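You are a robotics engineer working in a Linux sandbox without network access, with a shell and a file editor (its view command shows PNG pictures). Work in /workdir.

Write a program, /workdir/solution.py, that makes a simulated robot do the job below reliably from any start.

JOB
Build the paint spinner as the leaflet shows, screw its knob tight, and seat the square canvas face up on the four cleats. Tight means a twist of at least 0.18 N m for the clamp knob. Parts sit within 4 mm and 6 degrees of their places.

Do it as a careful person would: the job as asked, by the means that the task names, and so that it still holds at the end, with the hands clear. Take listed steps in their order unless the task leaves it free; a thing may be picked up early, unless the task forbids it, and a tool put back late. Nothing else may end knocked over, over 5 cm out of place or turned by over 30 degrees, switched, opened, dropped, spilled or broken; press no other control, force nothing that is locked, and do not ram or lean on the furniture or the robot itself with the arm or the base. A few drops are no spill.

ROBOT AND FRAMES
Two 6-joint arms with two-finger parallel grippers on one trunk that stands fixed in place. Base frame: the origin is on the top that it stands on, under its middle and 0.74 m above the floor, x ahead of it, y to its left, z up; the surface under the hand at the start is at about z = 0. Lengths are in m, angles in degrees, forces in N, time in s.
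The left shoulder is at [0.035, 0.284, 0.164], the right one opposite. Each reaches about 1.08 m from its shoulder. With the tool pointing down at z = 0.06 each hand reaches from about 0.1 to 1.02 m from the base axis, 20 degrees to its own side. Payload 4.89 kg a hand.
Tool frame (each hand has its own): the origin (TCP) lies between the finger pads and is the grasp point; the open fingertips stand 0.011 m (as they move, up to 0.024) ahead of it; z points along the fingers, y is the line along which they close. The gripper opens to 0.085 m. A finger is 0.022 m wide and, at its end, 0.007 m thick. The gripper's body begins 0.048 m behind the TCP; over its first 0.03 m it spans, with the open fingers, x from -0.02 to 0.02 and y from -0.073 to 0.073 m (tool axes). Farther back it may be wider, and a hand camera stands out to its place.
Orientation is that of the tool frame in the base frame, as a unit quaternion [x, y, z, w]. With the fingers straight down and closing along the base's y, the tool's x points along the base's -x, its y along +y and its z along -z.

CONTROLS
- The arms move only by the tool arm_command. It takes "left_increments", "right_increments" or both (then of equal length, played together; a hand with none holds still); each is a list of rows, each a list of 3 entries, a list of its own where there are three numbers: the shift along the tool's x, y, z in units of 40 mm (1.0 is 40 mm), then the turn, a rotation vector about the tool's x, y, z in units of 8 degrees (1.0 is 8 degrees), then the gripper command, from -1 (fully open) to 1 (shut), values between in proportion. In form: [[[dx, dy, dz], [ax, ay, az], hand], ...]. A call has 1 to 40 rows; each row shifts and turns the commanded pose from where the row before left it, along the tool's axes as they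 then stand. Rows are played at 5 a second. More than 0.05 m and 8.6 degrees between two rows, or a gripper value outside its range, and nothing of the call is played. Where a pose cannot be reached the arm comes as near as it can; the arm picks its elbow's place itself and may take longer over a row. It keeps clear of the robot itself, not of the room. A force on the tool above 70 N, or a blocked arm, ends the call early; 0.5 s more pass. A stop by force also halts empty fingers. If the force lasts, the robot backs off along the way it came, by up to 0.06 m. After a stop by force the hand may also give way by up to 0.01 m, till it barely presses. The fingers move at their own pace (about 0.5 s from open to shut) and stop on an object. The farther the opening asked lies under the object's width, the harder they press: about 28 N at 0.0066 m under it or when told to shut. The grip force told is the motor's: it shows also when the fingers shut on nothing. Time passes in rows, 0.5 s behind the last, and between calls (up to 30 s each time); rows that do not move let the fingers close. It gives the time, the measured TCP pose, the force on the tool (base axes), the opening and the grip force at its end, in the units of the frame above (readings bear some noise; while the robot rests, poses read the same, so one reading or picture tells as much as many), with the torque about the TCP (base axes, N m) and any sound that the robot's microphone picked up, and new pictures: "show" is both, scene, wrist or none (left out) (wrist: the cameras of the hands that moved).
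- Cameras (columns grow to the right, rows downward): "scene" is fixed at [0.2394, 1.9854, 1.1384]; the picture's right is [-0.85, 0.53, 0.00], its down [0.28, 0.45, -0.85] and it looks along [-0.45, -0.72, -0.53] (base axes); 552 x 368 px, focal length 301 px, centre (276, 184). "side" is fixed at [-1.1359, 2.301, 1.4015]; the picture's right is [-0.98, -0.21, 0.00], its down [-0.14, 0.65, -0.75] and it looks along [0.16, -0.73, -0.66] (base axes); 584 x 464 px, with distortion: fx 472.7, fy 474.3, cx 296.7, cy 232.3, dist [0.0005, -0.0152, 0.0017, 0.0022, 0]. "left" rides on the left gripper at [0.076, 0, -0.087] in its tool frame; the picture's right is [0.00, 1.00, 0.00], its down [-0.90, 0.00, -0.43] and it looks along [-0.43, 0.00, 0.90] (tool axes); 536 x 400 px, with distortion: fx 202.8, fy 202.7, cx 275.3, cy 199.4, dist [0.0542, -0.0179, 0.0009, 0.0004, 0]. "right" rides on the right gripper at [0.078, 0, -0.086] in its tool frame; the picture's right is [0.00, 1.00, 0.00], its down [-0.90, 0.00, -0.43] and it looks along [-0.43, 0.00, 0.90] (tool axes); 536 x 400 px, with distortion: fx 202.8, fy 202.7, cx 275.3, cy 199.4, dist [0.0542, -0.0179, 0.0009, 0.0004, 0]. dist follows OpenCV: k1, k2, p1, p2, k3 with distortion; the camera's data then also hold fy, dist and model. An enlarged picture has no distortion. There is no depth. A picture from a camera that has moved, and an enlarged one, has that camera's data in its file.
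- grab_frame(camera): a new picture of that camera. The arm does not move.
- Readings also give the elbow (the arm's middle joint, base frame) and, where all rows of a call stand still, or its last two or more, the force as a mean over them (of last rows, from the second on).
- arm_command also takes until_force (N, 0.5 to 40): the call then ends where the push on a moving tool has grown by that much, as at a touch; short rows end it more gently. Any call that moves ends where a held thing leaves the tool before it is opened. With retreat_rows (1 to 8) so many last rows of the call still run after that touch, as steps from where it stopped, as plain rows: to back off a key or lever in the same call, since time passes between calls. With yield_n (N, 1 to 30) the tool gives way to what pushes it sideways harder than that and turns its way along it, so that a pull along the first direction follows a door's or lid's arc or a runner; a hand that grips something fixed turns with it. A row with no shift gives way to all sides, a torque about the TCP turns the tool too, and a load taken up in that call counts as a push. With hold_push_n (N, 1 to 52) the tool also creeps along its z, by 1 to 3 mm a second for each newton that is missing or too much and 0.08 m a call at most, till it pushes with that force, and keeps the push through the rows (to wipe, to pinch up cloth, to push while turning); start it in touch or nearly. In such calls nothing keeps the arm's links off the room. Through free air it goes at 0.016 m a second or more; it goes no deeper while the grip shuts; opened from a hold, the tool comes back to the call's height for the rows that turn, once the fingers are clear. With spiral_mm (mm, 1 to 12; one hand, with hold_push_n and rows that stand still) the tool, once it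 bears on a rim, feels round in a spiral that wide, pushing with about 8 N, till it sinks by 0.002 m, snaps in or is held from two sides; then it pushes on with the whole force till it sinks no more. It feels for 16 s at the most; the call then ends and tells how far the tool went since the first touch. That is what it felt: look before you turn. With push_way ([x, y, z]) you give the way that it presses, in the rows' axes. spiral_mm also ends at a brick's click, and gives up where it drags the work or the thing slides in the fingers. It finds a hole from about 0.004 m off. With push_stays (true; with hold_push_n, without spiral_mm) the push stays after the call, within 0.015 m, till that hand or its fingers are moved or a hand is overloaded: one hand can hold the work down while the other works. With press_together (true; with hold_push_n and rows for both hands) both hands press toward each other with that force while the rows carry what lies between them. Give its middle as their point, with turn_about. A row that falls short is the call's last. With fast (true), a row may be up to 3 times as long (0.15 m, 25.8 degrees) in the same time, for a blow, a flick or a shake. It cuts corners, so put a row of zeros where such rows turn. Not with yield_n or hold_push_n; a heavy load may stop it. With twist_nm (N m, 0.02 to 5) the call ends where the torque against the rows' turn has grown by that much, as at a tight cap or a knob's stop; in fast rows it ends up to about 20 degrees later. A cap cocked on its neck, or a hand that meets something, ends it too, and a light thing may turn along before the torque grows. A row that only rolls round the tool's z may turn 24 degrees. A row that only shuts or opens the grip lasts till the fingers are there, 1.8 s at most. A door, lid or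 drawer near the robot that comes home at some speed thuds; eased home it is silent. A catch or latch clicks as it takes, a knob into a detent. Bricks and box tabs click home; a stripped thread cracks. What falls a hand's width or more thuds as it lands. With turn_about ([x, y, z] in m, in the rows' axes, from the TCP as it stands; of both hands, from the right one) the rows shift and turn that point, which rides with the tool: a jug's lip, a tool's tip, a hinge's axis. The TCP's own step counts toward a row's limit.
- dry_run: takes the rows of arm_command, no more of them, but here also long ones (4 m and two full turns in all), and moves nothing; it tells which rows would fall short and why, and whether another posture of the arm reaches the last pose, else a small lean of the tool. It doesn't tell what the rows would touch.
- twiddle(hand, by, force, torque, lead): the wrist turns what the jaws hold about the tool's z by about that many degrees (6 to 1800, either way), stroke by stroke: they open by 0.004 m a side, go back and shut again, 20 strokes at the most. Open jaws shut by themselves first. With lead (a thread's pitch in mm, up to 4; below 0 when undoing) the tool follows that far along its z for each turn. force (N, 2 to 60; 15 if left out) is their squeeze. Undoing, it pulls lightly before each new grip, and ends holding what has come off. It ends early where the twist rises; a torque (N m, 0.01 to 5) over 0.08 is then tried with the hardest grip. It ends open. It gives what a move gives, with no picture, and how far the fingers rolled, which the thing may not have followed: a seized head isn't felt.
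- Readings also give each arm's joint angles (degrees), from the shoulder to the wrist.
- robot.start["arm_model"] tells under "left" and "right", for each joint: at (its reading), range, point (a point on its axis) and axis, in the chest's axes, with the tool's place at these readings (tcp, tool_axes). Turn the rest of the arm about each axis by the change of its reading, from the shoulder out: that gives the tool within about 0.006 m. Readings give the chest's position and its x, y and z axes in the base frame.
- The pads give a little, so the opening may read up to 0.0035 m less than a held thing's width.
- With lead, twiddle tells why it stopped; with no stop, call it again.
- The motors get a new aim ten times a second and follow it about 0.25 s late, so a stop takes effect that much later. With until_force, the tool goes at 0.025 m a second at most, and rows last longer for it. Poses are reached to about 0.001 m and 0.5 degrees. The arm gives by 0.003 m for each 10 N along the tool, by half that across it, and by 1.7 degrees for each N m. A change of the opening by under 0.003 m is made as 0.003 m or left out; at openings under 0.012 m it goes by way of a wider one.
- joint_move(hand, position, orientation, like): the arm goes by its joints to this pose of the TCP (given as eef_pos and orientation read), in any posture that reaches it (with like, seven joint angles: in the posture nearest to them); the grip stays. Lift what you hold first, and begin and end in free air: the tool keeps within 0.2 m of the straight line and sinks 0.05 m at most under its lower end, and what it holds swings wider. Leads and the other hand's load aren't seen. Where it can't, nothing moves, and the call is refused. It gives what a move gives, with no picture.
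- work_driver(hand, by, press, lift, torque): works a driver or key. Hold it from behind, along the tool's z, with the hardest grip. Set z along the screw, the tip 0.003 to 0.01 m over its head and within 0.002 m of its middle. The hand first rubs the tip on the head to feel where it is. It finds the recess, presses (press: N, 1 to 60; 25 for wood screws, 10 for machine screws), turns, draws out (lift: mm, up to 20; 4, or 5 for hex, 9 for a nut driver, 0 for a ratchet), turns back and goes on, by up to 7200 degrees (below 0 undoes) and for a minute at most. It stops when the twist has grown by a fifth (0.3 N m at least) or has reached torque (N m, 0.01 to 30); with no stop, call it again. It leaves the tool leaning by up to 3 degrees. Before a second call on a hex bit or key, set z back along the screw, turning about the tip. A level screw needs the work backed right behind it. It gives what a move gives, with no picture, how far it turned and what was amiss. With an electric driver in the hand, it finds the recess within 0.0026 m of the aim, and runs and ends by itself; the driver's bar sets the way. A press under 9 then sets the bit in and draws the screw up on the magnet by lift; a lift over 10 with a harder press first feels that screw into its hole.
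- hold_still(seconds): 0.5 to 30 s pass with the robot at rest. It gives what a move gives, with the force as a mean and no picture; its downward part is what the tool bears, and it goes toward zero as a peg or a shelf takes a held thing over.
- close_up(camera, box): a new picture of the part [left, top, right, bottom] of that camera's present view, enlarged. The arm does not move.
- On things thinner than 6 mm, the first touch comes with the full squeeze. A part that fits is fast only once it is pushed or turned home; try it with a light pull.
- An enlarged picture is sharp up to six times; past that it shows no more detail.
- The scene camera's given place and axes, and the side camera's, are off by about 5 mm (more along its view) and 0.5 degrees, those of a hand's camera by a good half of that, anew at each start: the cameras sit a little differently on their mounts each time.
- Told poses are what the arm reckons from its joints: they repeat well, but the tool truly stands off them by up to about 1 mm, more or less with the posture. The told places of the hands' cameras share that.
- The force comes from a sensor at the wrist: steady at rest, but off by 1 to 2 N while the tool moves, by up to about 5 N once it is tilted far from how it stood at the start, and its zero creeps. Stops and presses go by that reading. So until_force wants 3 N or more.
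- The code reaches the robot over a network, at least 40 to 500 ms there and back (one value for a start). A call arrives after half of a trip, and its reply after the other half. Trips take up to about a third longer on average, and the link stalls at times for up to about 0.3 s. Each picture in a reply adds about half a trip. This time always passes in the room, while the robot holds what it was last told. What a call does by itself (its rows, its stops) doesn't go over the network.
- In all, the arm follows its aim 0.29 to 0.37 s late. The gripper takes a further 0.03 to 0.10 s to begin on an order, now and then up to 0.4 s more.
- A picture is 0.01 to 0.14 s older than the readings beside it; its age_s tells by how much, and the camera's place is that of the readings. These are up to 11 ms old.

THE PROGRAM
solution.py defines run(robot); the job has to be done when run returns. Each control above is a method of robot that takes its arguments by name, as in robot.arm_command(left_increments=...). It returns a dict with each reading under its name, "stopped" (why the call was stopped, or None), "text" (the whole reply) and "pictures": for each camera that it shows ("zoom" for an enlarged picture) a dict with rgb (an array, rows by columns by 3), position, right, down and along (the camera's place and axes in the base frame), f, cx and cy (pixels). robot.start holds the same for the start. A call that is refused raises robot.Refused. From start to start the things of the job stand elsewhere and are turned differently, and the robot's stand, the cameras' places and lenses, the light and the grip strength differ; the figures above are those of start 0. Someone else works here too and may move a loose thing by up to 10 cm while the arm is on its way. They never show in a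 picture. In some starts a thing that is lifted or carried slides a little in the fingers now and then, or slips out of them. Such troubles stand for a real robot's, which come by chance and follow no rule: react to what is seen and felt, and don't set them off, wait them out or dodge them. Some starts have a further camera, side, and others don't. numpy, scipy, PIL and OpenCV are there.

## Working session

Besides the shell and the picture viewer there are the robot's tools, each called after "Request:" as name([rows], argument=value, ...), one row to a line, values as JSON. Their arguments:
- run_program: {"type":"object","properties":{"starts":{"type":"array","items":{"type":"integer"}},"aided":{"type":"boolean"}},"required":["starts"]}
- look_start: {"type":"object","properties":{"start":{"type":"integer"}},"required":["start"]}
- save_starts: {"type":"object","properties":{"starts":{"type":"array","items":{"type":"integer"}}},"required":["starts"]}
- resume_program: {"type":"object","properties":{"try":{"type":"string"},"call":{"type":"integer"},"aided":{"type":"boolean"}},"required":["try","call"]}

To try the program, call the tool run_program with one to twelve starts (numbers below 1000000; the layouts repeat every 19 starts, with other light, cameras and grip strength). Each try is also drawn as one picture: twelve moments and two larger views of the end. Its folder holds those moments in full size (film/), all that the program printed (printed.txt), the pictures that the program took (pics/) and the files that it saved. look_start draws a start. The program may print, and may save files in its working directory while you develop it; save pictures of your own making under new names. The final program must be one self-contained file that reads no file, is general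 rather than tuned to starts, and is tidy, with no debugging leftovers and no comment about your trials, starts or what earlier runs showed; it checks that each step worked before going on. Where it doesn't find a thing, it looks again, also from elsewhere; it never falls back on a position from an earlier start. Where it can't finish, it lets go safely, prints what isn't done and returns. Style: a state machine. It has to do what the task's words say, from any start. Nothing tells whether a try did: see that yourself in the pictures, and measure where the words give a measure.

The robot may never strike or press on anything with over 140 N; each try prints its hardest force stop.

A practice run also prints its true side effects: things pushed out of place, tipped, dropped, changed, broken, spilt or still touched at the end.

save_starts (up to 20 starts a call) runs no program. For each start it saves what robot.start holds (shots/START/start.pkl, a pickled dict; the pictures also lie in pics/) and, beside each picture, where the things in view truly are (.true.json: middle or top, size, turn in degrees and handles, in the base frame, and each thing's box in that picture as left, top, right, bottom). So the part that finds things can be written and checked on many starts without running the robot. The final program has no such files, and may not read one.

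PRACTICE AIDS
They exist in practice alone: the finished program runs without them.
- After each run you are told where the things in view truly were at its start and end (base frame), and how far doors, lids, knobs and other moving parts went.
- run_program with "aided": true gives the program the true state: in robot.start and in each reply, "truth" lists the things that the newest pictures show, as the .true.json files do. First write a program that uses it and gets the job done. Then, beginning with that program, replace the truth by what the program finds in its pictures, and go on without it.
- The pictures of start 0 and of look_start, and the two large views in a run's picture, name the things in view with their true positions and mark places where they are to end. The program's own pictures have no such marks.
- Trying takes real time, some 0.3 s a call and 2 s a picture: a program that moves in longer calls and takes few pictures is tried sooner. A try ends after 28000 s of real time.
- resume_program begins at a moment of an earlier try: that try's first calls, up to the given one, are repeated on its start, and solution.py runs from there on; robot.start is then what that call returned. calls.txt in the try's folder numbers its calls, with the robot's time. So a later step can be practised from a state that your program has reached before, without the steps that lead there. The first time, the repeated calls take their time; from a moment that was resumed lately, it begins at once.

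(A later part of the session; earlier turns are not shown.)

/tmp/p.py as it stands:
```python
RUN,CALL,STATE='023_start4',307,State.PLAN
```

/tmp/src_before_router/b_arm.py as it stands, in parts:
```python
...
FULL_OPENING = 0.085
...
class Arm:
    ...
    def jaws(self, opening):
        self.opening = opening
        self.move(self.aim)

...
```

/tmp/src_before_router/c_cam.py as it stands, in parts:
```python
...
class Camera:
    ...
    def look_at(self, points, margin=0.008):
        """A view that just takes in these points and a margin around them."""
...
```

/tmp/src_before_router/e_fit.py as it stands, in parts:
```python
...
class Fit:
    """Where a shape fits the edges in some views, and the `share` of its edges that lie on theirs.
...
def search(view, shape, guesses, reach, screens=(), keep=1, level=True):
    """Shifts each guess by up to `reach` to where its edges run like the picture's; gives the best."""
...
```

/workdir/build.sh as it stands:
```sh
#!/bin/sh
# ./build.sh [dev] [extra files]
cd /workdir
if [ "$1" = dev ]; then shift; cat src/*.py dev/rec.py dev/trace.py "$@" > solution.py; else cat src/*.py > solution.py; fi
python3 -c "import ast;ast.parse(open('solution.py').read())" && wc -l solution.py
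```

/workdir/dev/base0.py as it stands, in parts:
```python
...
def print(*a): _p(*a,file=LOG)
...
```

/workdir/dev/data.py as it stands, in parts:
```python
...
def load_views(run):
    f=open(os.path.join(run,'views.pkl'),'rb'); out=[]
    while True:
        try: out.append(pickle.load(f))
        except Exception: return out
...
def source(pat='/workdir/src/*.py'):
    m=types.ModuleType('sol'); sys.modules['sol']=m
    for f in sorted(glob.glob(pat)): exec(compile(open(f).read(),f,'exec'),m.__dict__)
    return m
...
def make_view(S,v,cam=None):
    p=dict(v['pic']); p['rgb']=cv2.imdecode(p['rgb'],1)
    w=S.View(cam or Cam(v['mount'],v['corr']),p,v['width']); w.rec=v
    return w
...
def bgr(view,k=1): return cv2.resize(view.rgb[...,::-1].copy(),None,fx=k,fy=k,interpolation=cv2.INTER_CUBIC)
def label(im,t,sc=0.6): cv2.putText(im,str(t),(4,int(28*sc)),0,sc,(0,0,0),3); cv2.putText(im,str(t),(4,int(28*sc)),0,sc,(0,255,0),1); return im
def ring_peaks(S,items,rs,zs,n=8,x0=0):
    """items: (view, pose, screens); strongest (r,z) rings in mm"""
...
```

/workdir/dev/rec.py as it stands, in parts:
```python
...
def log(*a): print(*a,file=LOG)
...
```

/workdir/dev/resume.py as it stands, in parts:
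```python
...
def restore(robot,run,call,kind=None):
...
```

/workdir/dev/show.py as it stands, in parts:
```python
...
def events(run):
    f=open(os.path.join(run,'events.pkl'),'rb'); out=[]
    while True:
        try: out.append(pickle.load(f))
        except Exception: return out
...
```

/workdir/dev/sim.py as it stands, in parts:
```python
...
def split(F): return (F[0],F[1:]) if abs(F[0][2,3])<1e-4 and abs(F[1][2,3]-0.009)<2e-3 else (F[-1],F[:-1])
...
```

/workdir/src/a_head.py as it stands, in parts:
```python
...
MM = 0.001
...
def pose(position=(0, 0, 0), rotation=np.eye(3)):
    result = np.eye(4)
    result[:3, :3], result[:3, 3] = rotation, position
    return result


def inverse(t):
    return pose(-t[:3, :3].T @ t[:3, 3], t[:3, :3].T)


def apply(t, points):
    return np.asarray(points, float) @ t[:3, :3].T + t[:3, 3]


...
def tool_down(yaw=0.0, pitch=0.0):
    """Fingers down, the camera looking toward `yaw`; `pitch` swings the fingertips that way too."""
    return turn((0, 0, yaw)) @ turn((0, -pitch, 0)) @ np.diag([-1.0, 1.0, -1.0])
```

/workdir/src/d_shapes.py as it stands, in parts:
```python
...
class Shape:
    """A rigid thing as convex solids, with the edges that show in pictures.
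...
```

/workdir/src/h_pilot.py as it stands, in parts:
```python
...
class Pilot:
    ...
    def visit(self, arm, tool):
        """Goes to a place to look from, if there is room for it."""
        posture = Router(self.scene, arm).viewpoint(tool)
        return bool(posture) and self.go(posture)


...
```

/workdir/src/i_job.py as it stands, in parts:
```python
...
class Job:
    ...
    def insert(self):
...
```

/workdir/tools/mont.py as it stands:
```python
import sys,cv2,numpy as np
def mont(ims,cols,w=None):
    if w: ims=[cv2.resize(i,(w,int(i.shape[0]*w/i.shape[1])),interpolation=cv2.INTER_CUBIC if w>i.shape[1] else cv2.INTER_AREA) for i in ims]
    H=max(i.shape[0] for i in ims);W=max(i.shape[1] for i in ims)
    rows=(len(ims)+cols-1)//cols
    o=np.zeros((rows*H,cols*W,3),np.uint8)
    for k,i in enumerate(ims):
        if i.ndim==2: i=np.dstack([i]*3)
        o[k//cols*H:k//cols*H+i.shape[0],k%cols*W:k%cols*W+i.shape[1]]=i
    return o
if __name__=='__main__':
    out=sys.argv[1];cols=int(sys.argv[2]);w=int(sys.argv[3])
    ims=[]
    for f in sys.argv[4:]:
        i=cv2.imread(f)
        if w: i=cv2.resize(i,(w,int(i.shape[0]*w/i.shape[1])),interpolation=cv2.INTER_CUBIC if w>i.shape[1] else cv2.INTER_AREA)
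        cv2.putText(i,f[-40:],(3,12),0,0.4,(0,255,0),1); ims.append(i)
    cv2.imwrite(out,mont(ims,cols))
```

```bash
cd /workdir && cat dev/show.py dev/x_go.py dev/resume.py dev/trace.py dev/rec.py | head -220; ls dev; df -h /workdir | tail -1; du -sh runs
```

```text
"""python3 dev/show.py RUN kinds|v1,v2 [cols width] -> /tmp/m.png with fitted outlines"""
import sys; sys.path.insert(0,'/workdir/dev')
from data import *
def events(run):
    f=open(os.path.join(run,'events.pkl'),'rb'); out=[]
    while True:
        try: out.append(pickle.load(f))
        except Exception: return out
def scene_of(S,sn):
    sc=S.Scene()
    if sn['board'] is not None: sc.board.pose=sc.leaflets.pose=sn['board']; sc.room.pose=S.upright(sn['board'][:3,3])
    for p,T in zip(sc.parts,sn['poses']): p.pose=T
    sc.seats={sc.parts[k]:s for k,s in sn['seats'].items()}; sc.spinner=sn['spinner']
    return sc
def rundir(r): return glob.glob('/workdir/runs/%03d_start%s'%(int(r.split('_')[0]),r.split('_')[1]))[0]
if __name__=='__main__':
    S=source(); ims=[]; cols,w=4,400
    for a in sys.argv[1:]:
        if ':' not in a: cols,w=map(int,a.split('x')); continue
        run,sel=a.split(':'); sel=sel.split(','); R=load_views(rundir(run))
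        for e in events(rundir(run)):
            if 'v0' not in e or e['kind']=='sweep' and 'sweep' not in sel and not any(x.isdigit() for x in sel): continue
            for i in range(e['v0'],e['v1']) or [e['v1']-1]:
                if e['kind'] in sel or str(i) in sel:
                    v=make_view(S,R[i]); im=bgr(v); sc=scene_of(S,e['after']); s0=scene_of(S,e['before'])
                    P=[sc.parts.index(p) for p in sc.seats] if e['kind']=='locate' else [e['part']] if e['part'] is not None else []
                    for k in P:
                        if sc.parts[k].pose is not None: draw_outline(S,im,v,sc.parts[k].shape,sc.parts[k].pose)
                        elif s0.parts[k].pose is not None: draw_outline(S,im,v,sc.parts[k].shape,s0.parts[k].pose,(255,0,255))
                    ims.append(label(im,'%s v%d %s %.2f'%(run,i,e['kind'],e['share'])))
    cv2.imwrite('/tmp/m.png',mont(ims,cols,w))
def run(robot):
    job=restore(robot,RUN,CALL); job.start=lambda: STATE; job.run()
import glob, os
def _all(f):
    f=open(f,'rb'); out=[]
    while True:
        try: out.append(pickle.load(f))
        except Exception: return out
def restore(robot,run,call,kind=None):
    d='/workdir/runs/'+run
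    class R0: start=pickle.load(open(d+'/start.pkl' if os.path.exists(d+'/start.pkl') else '/workdir/shots/%s/start.pkl'%run.split('start')[1],'rb'))
    job=Job(R0); job.rig.robot=robot; job.rig.call('hold_still',seconds=0.5); NC[0]=call+1
    e=[e for e in _all(d+'/events.pkl') if e.get('call')==call and kind in(None,e['kind'])][0]; sn=e['before']; sc=job.scene
    sc.board.pose=sc.leaflets.pose=sn['board']; sc.room.pose=upright(sn['board'][:3,3])
    for p,T in zip(sc.parts,sn['poses']): p.pose=T
    sc.seats={sc.parts[k]:s for k,s in sn['seats'].items()}; sc.spinner=sn['spinner']
    V=_all(d+'/views.pkl')
    for a in job.rig.arms:
        s=sn['arms'][a.name]; a.aim=s['aim']; a.grip=s['grip']; a.load=s['load'] and sc.parts[s['load']]; a.opening=0 if a.load else s['width']
        a.camera.correction=sn['arms'][a.name].get('corr',([np.eye(4)]+[v['corr'] for v in V if v['hand']==a.name])[-1])
        if a.load: job.arm,job.part=a,a.load
    job.uncalibrated=[]; job.done={LEAFLET[k] for k in e['done']}; job.origin=e['origin']; job.grasp_plan=Grasp(None,0,0); job.pilot.choose_parks(job.rig.arms)
    return job
NAMES={'foot':'spinner foot','bearing':'thrust bearing','hub':'spinner hub','washer':'brass washer','knob':'clamp knob','cleat':'canvas cleat','canvas':'square canvas'}
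FITS=[]; EV=open('events.pkl','wb')
_fit=Fit.__init__
def fit_init(self,*a,**k): _fit(self,*a,**k); FITS.append(self.share)
Fit.__init__=fit_init
def vs(part):
    if part.pose is None: return part.name+' None'
    L=[t for t in TRUTH.get('last',[]) if t['name']==NAMES.get(part.name,part.name)]
    o='%s %s t%.0f y%.0f'%(part.name,(part.middle*1e3).round(1),tilt_of(part.pose),yaw_of(part.pose))
    if L:
        t=min(L,key=lambda t:norm(t['centre']-part.middle)); o+=' | err %s t%s y%s'%(((part.middle-t['centre'])*1e3).round(1),t['tilt'],t['yaw'])
    return o
def snap(sc,arms): return dict(board=sc.board.pose,poses=[p.pose for p in sc.parts],seats={sc.parts.index(p):s for p,s in sc.seats.items()},spinner=sc.spinner,arms={a.name:dict(corr=a.camera.correction,tool=a.tool,aim=a.aim,q=a.joints,width=a.width,load=a.load and sc.parts.index(a.load),grip=a.grip) for a in arms})
def wrap_look(name):
    f=getattr(Lookout,name); static=isinstance(Lookout.__dict__[name],staticmethod)
    def g(self,*a,**k):
        TAG[0]=name; del FITS[:]; sc=self.scene; r='EXC'; n0=NV[0]; before=snap(sc,self.arms)
        part=next((x for x in a if x in sc.parts),None)
        if name=='gauge': part=a[0].load; g0=a[0].grip
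        if name in('locate','calibrate'): part=sc.hub if sc.hub in sc.seats else sc.foot
        try: r=f(*a,**k) if static else f(self,*a,**k); return r
        finally:
            x=''
            if name=='gauge': x='d %s r %s w %.1f'%(((apply(a[0].grip,part.shape.middle)-apply(g0,part.shape.middle))*1e3).round(1),turn_vector(a[0].grip[:3,:3]@g0[:3,:3].T).round(1),a[0].width*1e3)
            if part: log('   ',name,'v%d'%(NV[0]-1),'sh %.2f'%max(FITS+[0]),r if isinstance(r,(bool,np.bool_,str)) else '',vs(part),x)
            pickle.dump(dict(kind=name,v0=n0,v1=NV[0],part=part and sc.parts.index(part),before=before,after=snap(sc,self.arms),share=max(FITS+[0]),result=r if isinstance(r,(bool,np.bool_,str)) else None),EV); EV.flush()
    setattr(Lookout,name,g)
for n in('sweep','calibrate','inspect','gauge','locate','is_seated'): wrap_look(n)
def wrap_state(name):
    f=getattr(Job,name)
    def g(self):
        log(name.upper(),self.to_do[0].shape.name if self.to_do else '','#%d'%NC[0],'t%.0f'%self.rig.readings['time_s'],'cpu%.0f'%time.process_time())
        pickle.dump(dict(kind=name.upper(),call=NC[0],done=[LEAFLET.index(s) for s in self.done],origin=self.origin,before=snap(self.scene,self.rig.arms)),EV); EV.flush()
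        try: r=f(self)
        except Trouble as t: log('TROUBLE',name,t); raise
        except Exception: log(traceback.format_exc()); raise
        if name=='plan' and r is State.APPROACH: log('    plan',self.arm.name,'detour' if self.detour else '','cost %.1f+%.1f lean %d/%d w %d'%(self.pick.cost,self.put.cost,lean_of(self.pick.there.tool),lean_of(self.put.there.tool),self.grasp_plan.width*1e3),self.pick.there.q.round(),self.put.there.q.round())
        if name=='survey': log('    ',[(p.name,None if p.pose is None else ((p.middle*1e3).round().astype(int).tolist(),int(tilt_of(p.pose)))) for p in self.scene.parts if p not in self.scene.seats])
        return r
    setattr(Job,name,g)
for s in State:
    if s not in(State.END,State.DECIDE): wrap_state(s.name.lower())
_feel=Arm.feel
def feel(self,goal):
    f=_feel(self,goal); log('      feel',(self.tool[:3,3]*1e3).round(1),f); return f
Arm.feel=feel
_fh=Lookout.find_hole
def find_hole(self,arm,goal):
    TAG[0]='hole'; del FITS[:]; g=_fh(self,arm,goal); log('    hole v%d'%(NV[0]-1),'sh %.2f'%max(FITS),(g[:3,3]*1e3).round(1),'moved',((g-goal)[:2,3]*1e3).round(1),'out',unit((goal-self.scene.spinner)[:2,3]).round(2)); return g
Lookout.find_hole=find_hole

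# ---- development only
import pickle, time, traceback
np.set_printoptions(precision=4,suppress=True,linewidth=200)
LOG=open('log.txt','w',buffering=1)
def log(*a): print(*a,file=LOG)
VIEWS=open('views.pkl','wb'); NV=[0]; TRUTH={}; TAG=['']; NC=[0]
_call=Rig.call
def call(self,control,**kw):
    r=_call(self,control,**kw); NC[0]+=1
    if r.get('truth') and r.get('pictures'): TRUTH['last']=r['truth']
    if control=='close_up':
        arm=self.left if kw['camera']=='left' else self.right
        p=dict(r['pictures']['zoom']); p['rgb']=cv2.imencode('.png',np.ascontiguousarray(p['rgb']))[1]
        pickle.dump(dict(i=NV[0],tag=TAG[0],pic=p,hand=arm.name,mount=arm.camera.mount,corr=arm.camera.correction,width=arm.width,truth=r.get('truth'),q=arm.joints,call=NC[0]),VIEWS); VIEWS.flush(); NV[0]+=1
    elif control!='dry_run':
        opt={k:v for k,v in kw.items() if 'increments' not in k and k not in('push_way','like','position','orientation')}
        extra=[x for x in r['text'].split('\n') if not x.startswith(('left_','right_','chest','time_s','head','left joints','right joints','stopped'))]
        if opt or r['stopped'] or extra:
            h=kw.get('hand') or ('left' if 'left_increments' in kw else 'right')
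            st=r['stopped']; st='TOUCH' if st and 'changed by as much' in st else st
            log(f'  #{NC[0]}',control[:7],h,opt,r[h+'_eef_pos'],'F',r[h+'_contact_force'],'w',r[h+'_width'],st or '',extra or '')
    return r
Rig.call=call
_rig=Rig.__init__
def rig_init(self,robot):
    pickle.dump(dict(robot.start),open('start.pkl','wb')); _rig(self,robot)
Rig.__init__=rig_init
base0.py
cl.py
corr.pkl
data.py
found.pkl
rec.py
resume.py
show.py
sim.py
t_arm.py
t_calib.py
t_dims.py
t_dims2.py
t_dry.py
t_find.py
t_parts.py
t_plan.py
t_tight.py
t_watch.py
tr.py
trace.py
why.py
x_dry.py
x_dry2.py
x_go.py
x_hand.py
x_ins.py
x_look.py
x_noise.py
x_survey.py
/dev/vda        252G  3.4G   78G   5% /
2.0G	runs
```

```bash
cd /workdir && cat dev/data.py && cat > dev/x_bush.py <<'EOF'
def run(robot):
    job=restore(robot,RUN,CALL); sc=job.scene
    for arm in job.rig.arms[::-1]:
        arm.jaws(FULL_OPENING)
        for y in (-170,-225,-280,-335):
            p=apply(sc.board.pose,np.array((-30,y,21))*MM)
            for yaw,off in ((45,(60,0,110)),(100,(0,0,90))):
                R=tool_down(-yaw*arm.model.side)
                if job.pilot.visit(arm,pose(p-R@off*MM,R)):
                    TAG[0]='bush'; arm.camera.look_at(p,0.022); log('bush',y,NV[0]-1)
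        break
EOF
echo "RUN,CALL,STATE='029_start10',301,State.PLAN" > /tmp/p.py; ./build.sh dev dev/resume.py /tmp/p.py dev/x_bush.py
```

```text
"""offline access to recorded runs"""
import pickle, glob, os, sys, types
import numpy as np, cv2
np.set_printoptions(precision=4,suppress=True,linewidth=200)
def load_views(run):
    f=open(os.path.join(run,'views.pkl'),'rb'); out=[]
    while True:
        try: out.append(pickle.load(f))
        except Exception: return out
def survey_run(s): return glob.glob(f'/workdir/runs/01[34]_start{s}')[0]
def all_truth(views):
    T={}
    for v in views:
        for t in v['truth'] or []: T[(t['name'],tuple(np.round(np.array(t['centre'])/0.004)))]=t
    return list(T.values())
def source(pat='/workdir/src/*.py'):
    m=types.ModuleType('sol'); sys.modules['sol']=m
    for f in sorted(glob.glob(pat)): exec(compile(open(f).read(),f,'exec'),m.__dict__)
    return m
class Cam:
    def __init__(s,mount,corr): s.mount=mount; s.correction=corr
def make_view(S,v,cam=None):
    p=dict(v['pic']); p['rgb']=cv2.imdecode(p['rgb'],1)
    w=S.View(cam or Cam(v['mount'],v['corr']),p,v['width']); w.rec=v
    return w
sys.path.insert(0,'/workdir/tools')
from mont import mont
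def draw_solids(S,im,view,shape,T,col=(0,255,0),k=1):
    for so in shape.solids:
        P=S.apply(T,so.skin(0.02)); P=P[S.apply(S.inverse(view.pose),P)[:,2]>0.01]
        if len(P)>2: cv2.polylines(im,[cv2.convexHull(((view.project(P)+.5)*k*16-8).astype(np.int32))],True,col,1,cv2.LINE_AA,4)
def draw_outline(S,im,view,shape,T,col=(0,255,0),k=1):
    P,_=shape.outline(S.apply(S.inverse(T),view.eye))
    for p in (view.project(S.apply(T,P))+.5)*k-.5:
        if abs(p).max()<5000: cv2.circle(im,(int(p[0]*16),int(p[1]*16)),14,col,-1,cv2.LINE_AA,4)
def bgr(view,k=1): return cv2.resize(view.rgb[...,::-1].copy(),None,fx=k,fy=k,interpolation=cv2.INTER_CUBIC)
def label(im,t,sc=0.6): cv2.putText(im,str(t),(4,int(28*sc)),0,sc,(0,0,0),3); cv2.putText(im,str(t),(4,int(28*sc)),0,sc,(0,255,0),1); return im
def ring_peaks(S,items,rs,zs,n=8,x0=0):
    """items: (view, pose, screens); strongest (r,z) rings in mm"""
    from scipy.ndimage import maximum_filter
    A=np.linspace(0,2*np.pi,90,endpoint=False); rim=np.c_[np.cos(A),np.sin(A),0*A]; tan=np.cross([0,0,1],rim)
    H=np.zeros((len(zs),len(rs))); N=H+1e-6
    for v,T in items:
        ax,ay=v.slopes(1.4)
        for i,z in enumerate(zs):
            P=S.apply(T,(rs[:,None,None]*rim+[x0,0,z])*1e-3); p=v.project(P); t=S.unit(v.project(P+1e-4*tan@T[:3,:3].T)-p)
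            gx,gy=S.sample(ax,p),S.sample(ay,p)
            a=((gx*t[...,1:]-gy*t[...,:1])**2).sum(2); b=((gx*t[...,:1]+gy*t[...,1:])**2).sum(2)
            H[i]+=(a**.25-b**.25).sum(1); N[i]+=v.inside(p).sum(1)
    H/=N; I=np.argwhere(H==maximum_filter(H,(9,7))); I=sorted(I,key=lambda k:-H[tuple(k)])[:n]
    return [(round(float(rs[j]),2),round(float(zs[i]),2),round(float(H[i,j]),2)) for i,j in I]
def true_things(S,T):
    SH={'spinner foot':S.FOOT,'thrust bearing':S.BEARING,'spinner hub':S.HUB,'brass washer':S.WASHER,'clamp knob':S.KNOB,'canvas cleat':S.CLEAT,'lower arm':S.LOWER_ARM,'upper arm':S.UPPER_ARM,'square canvas':S.CANVAS}
    out=[]
    for t in T:
        if t['name'] in SH:
            sh=SH[t['name']]; Q=S.turn((0,0,t['yaw']))
            if sh is S.CANVAS and t['tilt']>80: Q=S.turn((0,0,t['yaw']+90))@S.turn((0,-90,0))
            th=S.Thing(sh,S.pose(t['centre']-Q@sh.middle,Q)); th.truth=t; out.append(th)
    return out
2221 solution.py
```

Request:
resume_program(try="029_start10", call=301, aided=true)

```text
start 10: the program ran to its end; ended at 688 s after 10 calls; force stops 0; side effects: none; picture: runs/030_start10/film.png
truly, at the start (base frame, m): spinner foot middle [0.416, -0.014, 0.037], turned 122.0 degrees; spinner hub middle [0.192, 0.343, 0.039], turned 116.0 degrees; lower arm middle [0.337, 0.341, 0.015], turned -103.0 degrees; upper arm middle [0.437, 0.332, 0.015], turned -105.0 degrees; canvas cleat middle [0.383, -0.17, 0.033], turned -154.0 degrees; canvas cleat middle [0.498, -0.258, 0.033], turned 177.0 degrees; canvas cleat middle [0.378, -0.308, 0.021], turned 93.0 degrees; canvas cleat middle [0.327, -0.439, 0.012], turned 132.0 degrees; square canvas middle [0.44, -0.235, 0.085], turned -90.0 degrees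; clamp knob middle [0.251, -0.291, 0.017], turned -141.0 degrees; spinner leaflet middle [0.63, 0.015, 0.133], turned -90.0 degrees; mailer leaflet middle [0.623, 0.535, 0.133], turned -90.0 degrees; spinner board middle [0.355, 0.015, 0.017], turned -90.0 degrees
truly, at the end (base frame, m): spinner foot middle [0.416, -0.014, 0.037], turned 122.0 degrees; spinner hub middle [0.416, -0.014, 0.073], turned 44.0 degrees; lower arm middle [0.416, -0.014, 0.081], turned -135.0 degrees; upper arm middle [0.416, -0.014, 0.081], turned -45.0 degrees; canvas cleat middle [0.367, 0.035, 0.1], turned -109.0 degrees; canvas cleat middle [0.465, -0.062, 0.1], turned 87.0 degrees; canvas cleat middle [0.465, 0.034, 0.1], turned 149.0 degrees; square canvas middle [0.44, -0.235, 0.085], turned -90.0 degrees; clamp knob middle [0.416, -0.014, 0.099], turned 167.0 degrees; spinner board middle [0.355, 0.015, 0.017], turned -90.0 degrees; spinner leaflet middle [0.63, 0.015, 0.133], turned -90.0 degrees
```

```bash
cd /workdir && cat runs/030_start10/log.txt && python3 - <<'EOF'
import sys; sys.path.insert(0,'dev')
from data import *
S=source(); R=load_views('runs/030_start10')
cv2.imwrite('/tmp/m.png',mont([label(bgr(make_view(S,v)),v['i']) for v in R],3,520))
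EOF
```

```text
  #1 hold_st right {'seconds': 0.5} [0.3643, -0.4143, 0.5241] F [0.4, -0.5, 0.2] w 0.0372  
bush -170 0
bush -225 1
bush -280 2
bush -335 3
```

View /tmp/m.png

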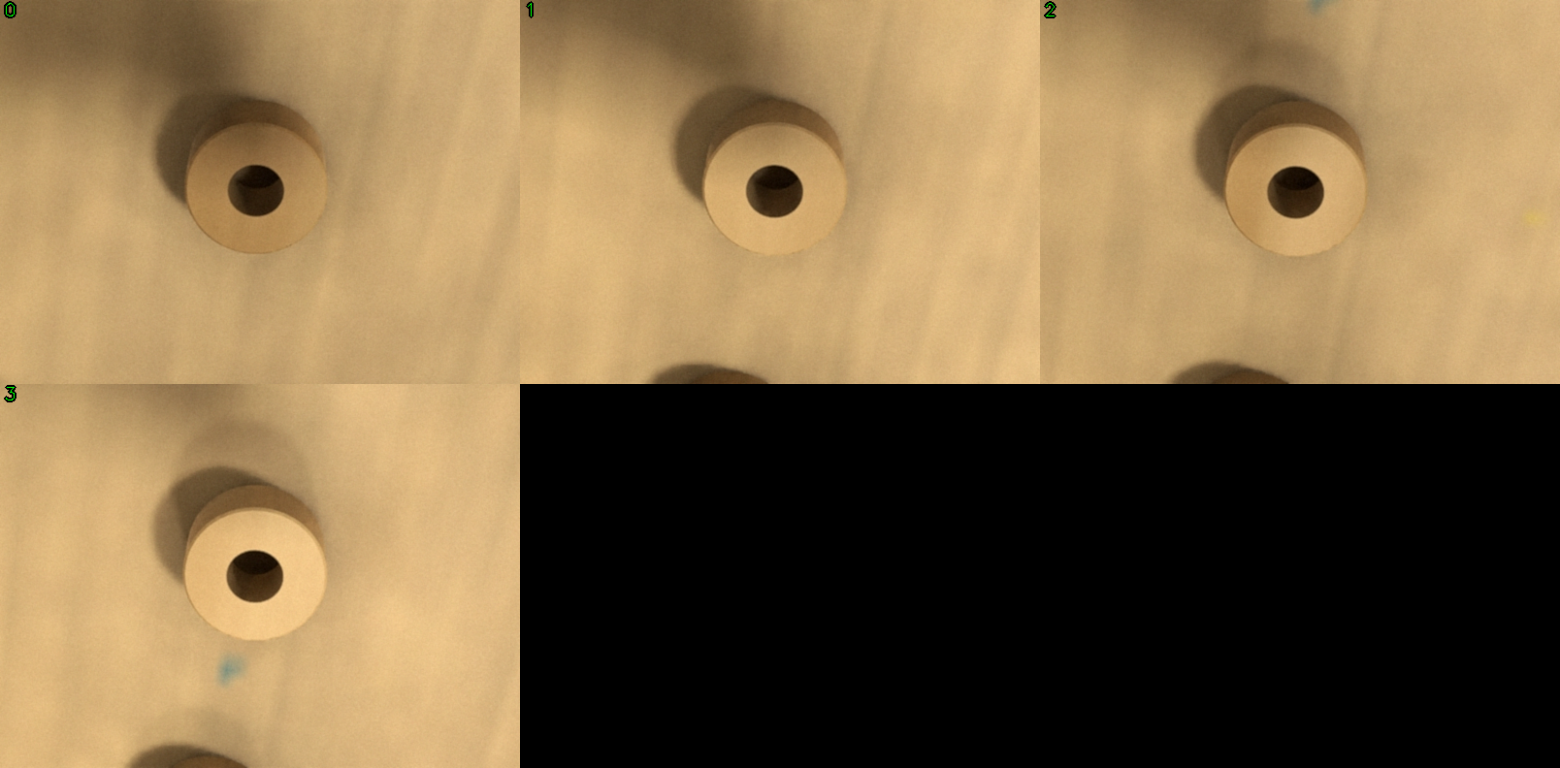

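```bash
cd /workdir && export OMP_NUM_THREADS=1 OPENBLAS_NUM_THREADS=1 && python3 - <<'EOF'
import sys; sys.path.insert(0,'dev')
from data import *
from show import *
S=source(); R=load_views('runs/030_start10')
e=[e for e in events('runs/029_start10') if e.get('call')==301][0]; B=e['before']['board']
BUSH=S.Shape('bush',turned=[[(12,0),(12,11.5)]],rings=[(0,4.8,12)])
items=[]
for v,y in zip(R,(-170,-225,-280,-335)):
    w=make_view(S,v); g=B@S.pose(np.array((-30,y,9))*1e-3)
    f=S.Fit([w],BUSH,S.search(w,BUSH,[g],0.005)[0],(0.003,0.003,0,0,0,0)); print(f.share,(S.inverse(B)@f.pose)[:3,3]*1e3); items.append((w,f.pose))
print(ring_peaks(S,items,np.arange(3,14,0.1),np.arange(-2,16,0.25)))
EOF
```

```text
0.8363018633580832 [ -29.8452 -169.7127    9.    ]
0.7720899673307231 [ -29.8914 -224.9595    9.    ]
0.8531621644206445 [ -30.0575 -280.0772    9.    ]
0.8539080626457544 [ -30.1082 -335.071     9.    ]
[(4.7, 11.75, 4.23), (11.9, 11.75, 1.4), (8.8, 2.25, 0.84), (12.2, 0.75, 0.65), (11.4, -2.0, 0.62), (13.9, 6.5, 0.6), (4.3, 1.0, 0.58), (8.0, 15.5, 0.04)]
```

```bash
cd /workdir && cat > dev/feels.py <<'EOF'
"""python3 dev/feels.py RUNGLOB [thr] : pushes felt in each eased insertion"""
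import sys,glob,re,numpy as np
np.set_printoptions(precision=1,suppress=True,linewidth=220)
thr=float(sys.argv[2]) if len(sys.argv)>2 else 0
n=0
for f in sorted(glob.glob('/workdir/runs/%s*/log.txt'%sys.argv[1])):
    cur=[];plan='';hole=''
    for l in list(open(f))+['']:
        if l.startswith('      feel'): cur.append([float(x) for x in re.findall(r'-?\d+\.?\d*',l)]); continue
        if cur:
            A=np.array(cur); P=A[:,3:]-A[0,3:]; n+=1
            if max(np.hypot(P[:,0],P[:,1]).max(),P[:,2].max())>=thr: print(f.split('/')[3],what,plan,hole,'n',len(A),'lat %.1f z %.1f'%(np.hypot(P[:,0],P[:,1]).max(),P[:,2].max()),'shift',A[-1,:3]-A[0,:3],l[:30].strip())
            cur=[]
        if l.startswith('INSERT'): what=' '.join(l.split()[1:3]); hole=''
        if '    plan' in l: plan=re.search(r'lean \S+',l).group(0)
        if '    hole' in l: hole=re.search(r'sh \S+',l).group(0)+' '+re.search(r'moved \[.*?\]',l).group(0)
print(n,'insertions')
EOF
python3 dev/feels.py '02[79]'
```

```text
027_start0 cleat #199 lean 20/19 sh 0.68 moved [-0.2 -0.7] n 14 lat 0.5 z 0.7 shift [  0.8  -0.2 -12.3] CHECK cleat #219 t589 cpu31
027_start0 cleat #230 lean 0/0 sh 0.81 moved [-0.4 -0. ] n 6 lat 0.8 z 1.4 shift [ 0.1 -1.2 -4.2] TROUBLE insert the cleat did n
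027_start0 cleat #246 lean 0/0 sh 0.82 moved [-0.4 -0. ] n 22 lat 2.4 z 2.7 shift [  2.8   2.8 -12.5] CHECK cleat #275 t683 cpu33
027_start0 cleat #285 lean 10/9 sh 0.83 moved [-0.4 -1.2] n 12 lat 0.5 z 0.8 shift [  0.7  -0.3 -11.1] CHECK cleat #304 t735 cpu35
027_start0 cleat #330 lean 50/29 sh 0.86 moved [-0.1 -0.6] n 13 lat 0.5 z 0.3 shift [ -0.6   0.2 -12.3] CHECK cleat #349 t837 cpu38
027_start0 canvas #360 lean 0/90  n 17 lat 0.8 z 0.9 shift [  0.2  -2.9 -11.5] CHECK canvas #385 t917 cpu40
027_start2 cleat #201 lean 0/0 sh 0.76 moved [-0.3  0.1] n 17 lat 0.8 z 0.5 shift [ -2.8   0.5 -11.3] CHECK cleat #225 t622 cpu36
027_start2 cleat #237 lean 20/20 sh 0.83 moved [ 0.2 -0.2] n 24 lat 1.1 z 2.2 shift [  4.9   3.8 -12.6] CHECK cleat #268 t711 cpu39
027_start2 cleat #281 lean 20/19 sh 0.69 moved [-0.1 -0.8] n 13 lat 0.6 z 0.3 shift [  0.1   0.2 -11.4] CHECK cleat #301 t778 cpu41
027_start2 cleat #314 lean 9/9 sh 0.87 moved [-0.1  0.2] n 17 lat 1.3 z 0.5 shift [ -0.1  -1.1 -13. ] CHECK cleat #337 t850 cpu43
027_start2 canvas #349 lean 0/90  n 12 lat 0.5 z 0.0 shift [  0.4  -0.4 -10.7] CHECK canvas #368 t929 cpu44
027_start7 cleat #230 lean 9/9 sh 0.76 moved [-0.4 -0.4] n 5 lat 0.7 z 1.4 shift [-1.  0. -3.] TROUBLE insert the cleat did n
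027_start7 cleat #245 lean 9/9 sh 0.76 moved [-0.4 -0.5] n 20 lat 1.4 z 0.2 shift [  0.8  -0.6 -11.5] CHECK cleat #272 t716 cpu55
027_start7 cleat #287 lean 0/0 sh 0.78 moved [-0.1 -0.1] n 19 lat 0.9 z 0.7 shift [  1.8  -2.9 -13. ] CHECK cleat #312 t797 cpu65
027_start7 cleat #324 lean 0/0 sh 0.81 moved [-0.2  0.2] n 15 lat 0.8 z 0.6 shift [  0.1   0.7 -13.1] CHECK cleat #345 t860 cpu67
027_start7 cleat #356 lean 0/0 sh 0.85 moved [ 0.2 -0.1] n 17 lat 1.1 z 0.7 shift [ -1.4  -1.8 -11.9] CHECK cleat #380 t922 cpu68
027_start7 canvas #392 lean 0/90  n 18 lat 1.0 z 0.6 shift [  4.4   1.4 -11.4] CHECK canvas #416 t1007 cpu70
027_start8 cleat #190 lean 0/0 sh 0.83 moved [ 0.4 -0.2] n 13 lat 0.4 z 0.5 shift [  0.   -0.1 -12.6] CHECK cleat #210 t565 cpu31
027_start8 cleat #223 lean 0/0 sh 0.83 moved [-0.3 -0.4] n 13 lat 0.6 z 0.8 shift [  0.2   0.3 -11.3] CHECK cleat #243 t631 cpu32
027_start8 cleat #254 lean 0/0 sh 0.86 moved [ 0.2 -0.1] n 14 lat 0.7 z 0.8 shift [  0.   -0.8 -12.6] CHECK cleat #275 t690 cpu34
027_start8 cleat #286 lean 0/0 sh 0.89 moved [-0.1 -0.1] n 13 lat 0.6 z 0.0 shift [  0.1   0.1 -12.5] CHECK cleat #305 t745 cpu35
029_start10 cleat #204 lean 10/9 sh 0.87 moved [-0.1 -0. ] n 13 lat 0.5 z 0.5 shift [ -0.4   0.1 -11.9] CHECK cleat #224 t533 cpu25
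029_start10 cleat #235 lean 20/19 sh 0.88 moved [0.4 0.3] n 13 lat 0.4 z 0.3 shift [  0.    0.  -11.6] CHECK cleat #256 t587 cpu28
029_start10 cleat #268 lean 30/50 sh 0.83 moved [ 0.8 -0.2] n 13 lat 0.5 z 0.8 shift [  0.2   0.  -12.2] CHECK cleat #287 t641 cpu31
029_start10 cleat #311 lean 30/50 sh 0.85 moved [-0.5 -0.3] n 20 lat 1.6 z 4.0 shift [ 2.8 -3.7 -6.3] TROUBLE insert the cleat did n
029_start10 cleat #340 lean 30/50 sh 0.89 moved [-0.4 -0.3] n 11 lat 1.6 z 2.1 shift [ 0.8  0.2 -6. ] #357 arm_com left {} [0.3645
029_start10 cleat #340 lean 30/50 sh 0.89 moved [-0.4 -0.3] n 7 lat 0.6 z 0.0 shift [ 0.8 -0.1 -5.2] CHECK cleat #365 t778 cpu35
029_start10 cleat #426 lean 29/50 sh 0.91 moved [1.5 0.4] n 13 lat 0.7 z 0.4 shift [  0.    0.2 -12.3] CHECK cleat #446 t899 cpu39
029_start11 cleat #207 lean 0/0 sh 0.86 moved [-0.6 -0.5] n 13 lat 0.5 z 0.3 shift [  0.    0.2 -12.3] CHECK cleat #227 t653 cpu28
029_start11 cleat #241 lean 10/9 sh 0.73 moved [0.  0.2] n 15 lat 1.2 z 0.3 shift [ -1.2  -1.7 -12.1] CHECK cleat #263 t732 cpu31
029_start11 cleat #276 lean 0/0 sh 0.83 moved [-0.4  0. ] n 13 lat 0.5 z 0.5 shift [ -0.1   0.  -12.6] CHECK cleat #296 t803 cpu33
029_start11 cleat #309 lean 0/0 sh 0.77 moved [-0.3  0.1] n 21 lat 2.3 z 2.5 shift [ -2.2  -2.7 -12.3] CHECK cleat #336 t886 cpu35
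029_start11 canvas #367 lean 15/89  n 15 lat 0.8 z 0.7 shift [ -0.1   2.4 -10.9] CHECK canvas #388 t997 cpu38
029_start17 cleat #217 lean 0/0 sh 0.78 moved [ 0.1 -0.1] n 23 lat 1.1 z 0.1 shift [ -2.5  -1.6 -11.3] CHECK cleat #246 t637 cpu34
029_start17 cleat #260 lean 20/19 sh 0.83 moved [-0.2 -0.4] n 14 lat 0.4 z 0.5 shift [  0.9  -0.1 -11.6] CHECK cleat #281 t703 cpu37
029_start17 cleat #293 lean 9/9 sh 0.65 moved [ 0.8 -0. ] n 13 lat 0.7 z 0.6 shift [ -0.2  -0.8 -12.5] CHECK cleat #312 t762 cpu40
029_start17 cleat #324 lean 30/50 sh 0.83 moved [ 1.2 -0.5] n 10 lat 0.6 z 2.3 shift [ 2.7 -0.2 -5.2] TROUBLE insert the cleat did n
029_start17 cleat #345 lean 30/50 sh 0.85 moved [ 1.1 -0.4] n 31 lat 1.9 z 0.1 shift [20.1 -5.4 -2.3] TROUBLE insert the cleat did n
029_start17 cleat #385 lean 30/50 sh 0.83 moved [ 1.2 -0.5] n 11 lat 1.0 z 3.7 shift [ 0.7  0.4 -7.5] TROUBLE insert the cleat did n
029_start17 cleat #418 lean 29/50 sh 0.93 moved [ 1.2 -0.6] n 17 lat 1.8 z 2.7 shift [ 2.7  0.8 -6.4] TROUBLE insert the cleat did n
029_start17 cleat #446 lean 29/50 sh 0.85 moved [0.8 0. ] n 12 lat 2.1 z 2.8 shift [-0.5  0.8 -7. ] #464 arm_com left {} [0.4736
029_start17 cleat #446 lean 29/50 sh 0.85 moved [0.8 0. ] n 14 lat 2.5 z 0.0 shift [-0.6 -1.9 -5. ] CHECK cleat #479 t1044 cpu45
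029_start17 cleat #541 lean 28/50 sh 0.00 moved [0. 0.] n 16 lat 0.8 z 3.8 shift [-2.6 -0.1 -9.6] TROUBLE insert the cleat did n
029_start17 cleat #567 lean 28/50 sh 0.00 moved [0. 0.] n 20 lat 1.9 z 1.2 shift [  1.5   1.6 -12. ] CHECK cleat #594 t1230 cpu52
029_start17 cleat #608 lean 22/60 sh 0.77 moved [ 0.2 -0.7] n 20 lat 1.2 z 2.4 shift [ 3.9 -4.7 -7. ] TROUBLE insert the cleat did n
029_start17 cleat #638 lean 22/60 sh 0.76 moved [-1.1 -0.5] n 15 lat 1.9 z 0.8 shift [ -0.5   0.9 -12.3] CHECK cleat #659 t1338 cpu54
029_start9 cleat #279 lean 0/0 sh 0.84 moved [ 0.1 -0.7] n 25 lat 1.2 z 0.0 shift [ -5.9   0.3 -12.8] CHECK cleat #310 t763 cpu38
029_start9 cleat #322 lean 0/0 sh 0.88 moved [-0.4 -0.3] n 15 lat 0.7 z 0.5 shift [  0.8   0.1 -12.8] CHECK cleat #343 t816 cpu40
029_start9 cleat #354 lean 10/9 sh 0.74 moved [-0.1 -0.1] n 20 lat 1.2 z 1.5 shift [  1.1   1.8 -12.4] CHECK cleat #380 t883 cpu42
029_start9 cleat #393 lean 0/0 sh 0.68 moved [0.2 0. ] n 17 lat 1.2 z 0.9 shift [ -2.2  -0.7 -12.9] CHECK cleat #417 t949 cpu43
029_start9 canvas #438 lean 0/89  n 13 lat 0.3 z 0.3 shift [ -1.3  -0.4 -11.4] CHECK canvas #458 t1026 cpu46
51 insertions
```

```bash
cd /workdir && cat > dev/feel1.py <<'EOF'
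import sys,glob,re,numpy as np
for a in sys.argv[1:]:
    r,c=a.split('#'); f=glob.glob('/workdir/runs/%03d_start%s/log.txt'%(int(r.split('_')[0]),r.split('_')[1]))[0]
    on=False;cur=[]
    for l in open(f):
        if l.startswith('INSERT'): on='#%s '%c in l
        if on and (l.startswith('    hole') or l.startswith('    gauge')) and not cur: print(l.strip()[:170])
        if on and l.startswith('      feel'): cur.append([float(x) for x in re.findall(r'-?\d+\.?\d*',l)])
    A=np.array(cur); print(a,'F0',A[0,3:]); A-=A[0]
    for k,n in enumerate(('x','y','z','Fx','Fy','Fz')): print('%3s'%n,' '.join('%4.1f'%v for v in A[:,k]))
EOF
python3 dev/feel1.py 27_0#246 27_2#237 29_11#309 29_9#279 29_9#354 27_7#230
```

```text
gauge v65 sh 0.89  cleat [341.7 -21.1 133.2] t0 y80 | err [-0.3 -2.1  1.2] t1 y-155.0 d [-0.3 -0.3  0.4] r [-0.  0.  0.] w 26.9
hole v66 sh 0.82 [341.  -20.5  78. ] moved [-0.4 -0. ] out [-0.91  0.42]
27_0#246 F0 [-0.68 -0.32  0.55]
  x  0.0  0.2  0.3  0.1  0.1  1.5  1.7  1.5  1.7  1.4  0.7  0.7  0.6  2.0  1.8  1.8  1.9  1.8  1.8  2.5  2.3  2.8
  y  0.0 -0.3 -0.3 -0.2 -0.2  0.0  0.2  0.3  0.2  0.4  1.0  1.0  0.8  1.2  1.3  1.3  1.0  1.0  1.0  1.8  1.9  2.8
  z  0.0 -1.3 -2.0 -3.1 -3.1 -3.2 -4.4 -4.9 -5.1 -5.4 -6.6 -6.7 -8.3 -8.3 -9.7 -9.7 -11.5 -12.3 -12.3 -12.2 -12.3 -12.5
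 Fx  0.0  0.4  0.6  0.9  0.9  0.6  0.4 -0.2 -2.0 -1.2  0.2  0.4  1.0  0.3  0.4  0.5  0.7  0.7  0.7 -1.6 -0.1  0.2
 Fy  0.0  0.1 -0.2 -0.2 -0.2  0.2  0.0  0.6  1.4  1.3  0.0 -0.0  0.2  0.0  0.2  0.3  0.0  0.2  0.2  1.4  0.9  0.6
 Fz  0.0  0.3  0.0 -0.2 -0.2 -0.3  0.1  1.2  2.7  2.0 -0.1 -0.7 -0.7 -0.2 -0.0 -0.0 -0.1  0.1  0.1  0.0 -0.4 -0.2
gauge v61 sh 0.77  cleat [410.9   1.2 136. ] t2 y-97 | err [-0.1  0.2  0. ] t1 y-10.0 d [ 0.5 -0.1 -1.4] r [-0.1 -1.7  0. ] w 26.8
hole v62 sh 0.83 [412.5   2.5  78. ] moved [ 0.2 -0.2] out [ 0.61 -0.79]
27_2#237 F0 [-0.59 -1.22 -0.45]
  x  0.0 -0.1  0.1  0.0 -0.1 -0.1 -0.1 -0.8 -0.8  0.4  0.3  0.2  0.4  1.4  1.4  2.6  2.5  2.5  2.8  2.8  2.6  3.8  4.8  4.9
  y  0.0 -0.2  0.0 -0.1 -0.1 -0.1 -0.1  0.9  0.9  0.9  0.8  0.7  1.8  1.4  1.4  2.4  2.3  2.3  3.2  3.2  3.1  4.1  4.0  3.8
  z  0.0 -1.1 -2.0 -3.2 -4.1 -5.1 -5.1 -5.3 -5.9 -5.8 -6.8 -8.0 -7.9 -7.9 -9.2 -9.2 -10.1 -10.1 -10.2 -10.1 -11.4 -11.6 -11.5 -12.6
 Fx  0.0 -0.3  0.1 -0.1 -0.1 -0.3 -0.3  0.2  0.8  0.1  0.4  0.7  0.7  0.0  0.7  0.5  0.6  0.6  0.5  0.5  0.6  0.9 -0.3 -0.6
 Fy  0.0  0.1 -0.2  0.1  0.3  0.9  0.9 -0.1 -0.5 -0.2 -0.2  0.8  0.2  0.3  0.5  0.3  0.7  0.8 -0.0  0.1  0.7 -0.1 -0.1  0.0
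 Fz  0.0 -0.0 -0.3  0.2  0.1  0.0  0.0  1.1  2.2  0.8  0.3  0.3  0.3  0.1 -0.1 -0.2 -0.2 -0.2 -0.5 -0.5 -0.4  0.2  0.2 -0.2
gauge v84 sh 0.89  cleat [ 339.9 -125.4  136.4] t0 y140 | err [-1.1 -0.4  0.4] t1 y47.0 d [ 0.   0.2 -0.3] r [-0.1  0.2 -0. ] w 26.4
hole v85 sh 0.77 [ 339.3 -126.3   78. ] moved [-0.3  0.1] out [ 0.56 -0.83]
29_11#309 F0 [ 0.85 -0.5  -0.45]
  x  0.0  0.1  0.2  0.0 -1.1 -1.2 -1.3 -2.1 -2.1 -2.9 -2.9 -3.1 -2.9 -2.7 -2.3 -2.3 -2.3 -2.2 -2.1 -2.3 -2.2
  y  0.0  0.0  0.0  0.0 -0.5 -1.5 -1.5 -1.1 -1.1 -1.0 -1.0 -0.9 -1.5 -1.7 -2.6 -2.7 -2.8 -2.8 -2.8 -2.6 -2.7
  z  0.0 -1.0 -2.1 -3.0 -3.4 -3.3 -4.4 -4.7 -4.7 -4.4 -4.4 -4.7 -5.4 -5.8 -6.1 -7.0 -8.2 -9.3 -10.2 -11.4 -12.3
 Fx  0.0 -0.1 -0.5 -0.8 -0.2 -0.3 -0.7 -0.8 -0.8  0.1  0.0  1.2  0.8  0.7 -0.1 -0.2 -0.1  0.1  0.1  0.2 -0.3
 Fy  0.0  0.2  0.2 -0.5 -0.7 -0.2  0.2  0.2  0.3 -0.2 -0.2 -1.9 -1.4 -1.4  0.0 -0.1 -0.1  0.0  0.1 -0.0 -0.2
 Fz  0.0  0.2  0.0 -0.4 -0.1 -0.3  0.1  0.2  0.3  0.8  0.8  2.5  2.2  2.1 -0.2 -0.4 -0.5 -0.5 -0.2  0.3 -0.1
gauge v87 sh 0.83  cleat [398.3   5.7 135. ] t1 y86 | err [-0.7  0.7 -0. ] t1 y-82.0 d [-0.8 -0.2  0.3] r [-0.2  0.   0. ] w 27.0
hole v88 sh 0.84 [398.1   5.9  78. ] moved [ 0.1 -0.7] out [-0.07 -1.  ]
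29_9#279 F0 [-0.29 -0.15  0.46]
  x  0.0  0.0  0.0  0.0  0.1  0.0  0.0 -0.6 -0.4 -0.4 -0.6 -0.6 -1.8 -1.8 -2.7 -3.7 -3.7 -4.8 -4.9 -4.9 -6.0 -5.9 -5.9 -6.2 -5.9
  y  0.0  0.0  0.0  0.1  0.0 -0.1 -0.1 -1.2 -0.8 -1.2 -1.0 -1.0 -0.1 -0.1 -0.5 -0.3 -0.3 -0.4  0.7  0.7  0.7  0.4  0.5  0.3  0.3
  z  0.0 -0.8 -1.9 -2.9 -4.1 -5.1 -5.1 -5.1 -6.0 -6.9 -8.1 -8.1 -8.0 -8.0 -8.2 -8.3 -8.2 -8.5 -8.5 -8.5 -8.5 -9.6 -10.7 -11.6 -12.8
 Fx  0.0  0.3 -0.2 -0.2 -0.4 -0.8 -0.8 -0.4 -0.4 -0.3 -0.4 -0.5 -1.1 -1.1 -0.7 -0.7 -0.8 -0.3 -0.3 -0.4 -0.1 -0.2 -0.2 -0.1 -0.1
 Fy  0.0 -0.4 -0.0 -0.5 -0.5 -0.9 -0.9  0.1 -0.1 -0.1  0.6  0.8 -0.5 -0.6 -0.3  0.7  0.7  0.7 -0.6 -0.6 -0.5 -0.3 -0.6  0.0  0.0
 Fz  0.0  0.0  0.0 -0.3 -0.3 -0.3 -0.3 -0.4 -0.4 -0.6 -0.7 -0.7 -1.0 -1.0 -1.1 -0.7 -0.8 -0.8 -0.8 -0.7 -0.5 -0.5 -0.7 -1.2 -1.3
gauge v101 sh 0.75  cleat [332.9  84.1 131.9] t1 y-83 | err [0.9 1.1 0.9] t1 y128.0 d [0.9 0.  3.9] r [ 0.2 -1.4 -0. ] w 26.2
hole v102 sh 0.74 [333.8  84.2  78. ] moved [-0.1 -0.1] out [-0.99  0.14]
29_9#354 F0 [-1.58 -0.47  0.09]
  x  0.0 -0.2 -0.3 -0.1  0.8  1.8  1.8  1.9  1.4  1.0  0.7  0.7  0.6  0.6  1.6  2.2  1.2  1.0  1.0  1.1
  y  0.0 -0.1 -0.1 -0.1 -0.8 -0.5 -0.5 -0.5 -0.5 -0.4 -0.5 -0.4  0.5  0.4  0.8  1.7  1.7  1.7  1.7  1.8
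  z  0.0 -0.9 -2.2 -3.2 -3.2 -3.2 -4.4 -5.1 -5.7 -6.1 -7.1 -8.3 -8.3 -9.4 -9.3 -9.4 -9.5 -10.6 -10.6 -12.4
 Fx  0.0  0.2  0.5  0.7  0.8  0.5  0.6  0.0 -0.9  0.0 -0.2  0.2  0.4  0.6  0.5 -1.2 -0.1 -0.1 -0.2 -0.1
 Fy  0.0  0.1 -0.1 -0.3 -0.1 -0.0  0.2  0.4  0.5  0.3  0.3  0.7  0.5  0.5  0.5  0.3  0.1  0.2  0.3  0.4
 Fz  0.0 -0.3 -0.4 -0.1 -0.5 -0.2 -0.2  0.5  1.5  0.6  0.1  0.4  0.6  0.3  0.6  0.2  0.1  0.1  0.1 -0.1
gauge v67 sh 0.84  cleat [311.2  68.2 135.1] t0 y-7 | err [1.2 0.2 0.1] t1 y-107.0 d [-0.4 -0.1 -0.2] r [ 0.1  0.1 -0. ] w 26.4
hole v68 sh 0.76 [312.8  70.3  78. ] moved [-0.4 -0.4] out [0.6 0.8]
27_7#230 F0 [ 0.62  0.11 -0.89]
  x  0.0  0.0  0.2  0.1 -1.0
  y  0.0  0.3  0.1  0.2  0.0
  z  0.0 -0.9 -1.8 -2.9 -3.0
 Fx  0.0  0.2 -0.4 -0.7 -0.6
 Fy  0.0  0.0  0.3  0.2 -0.2
 Fz  0.0  0.7  0.8  1.1  1.4
```

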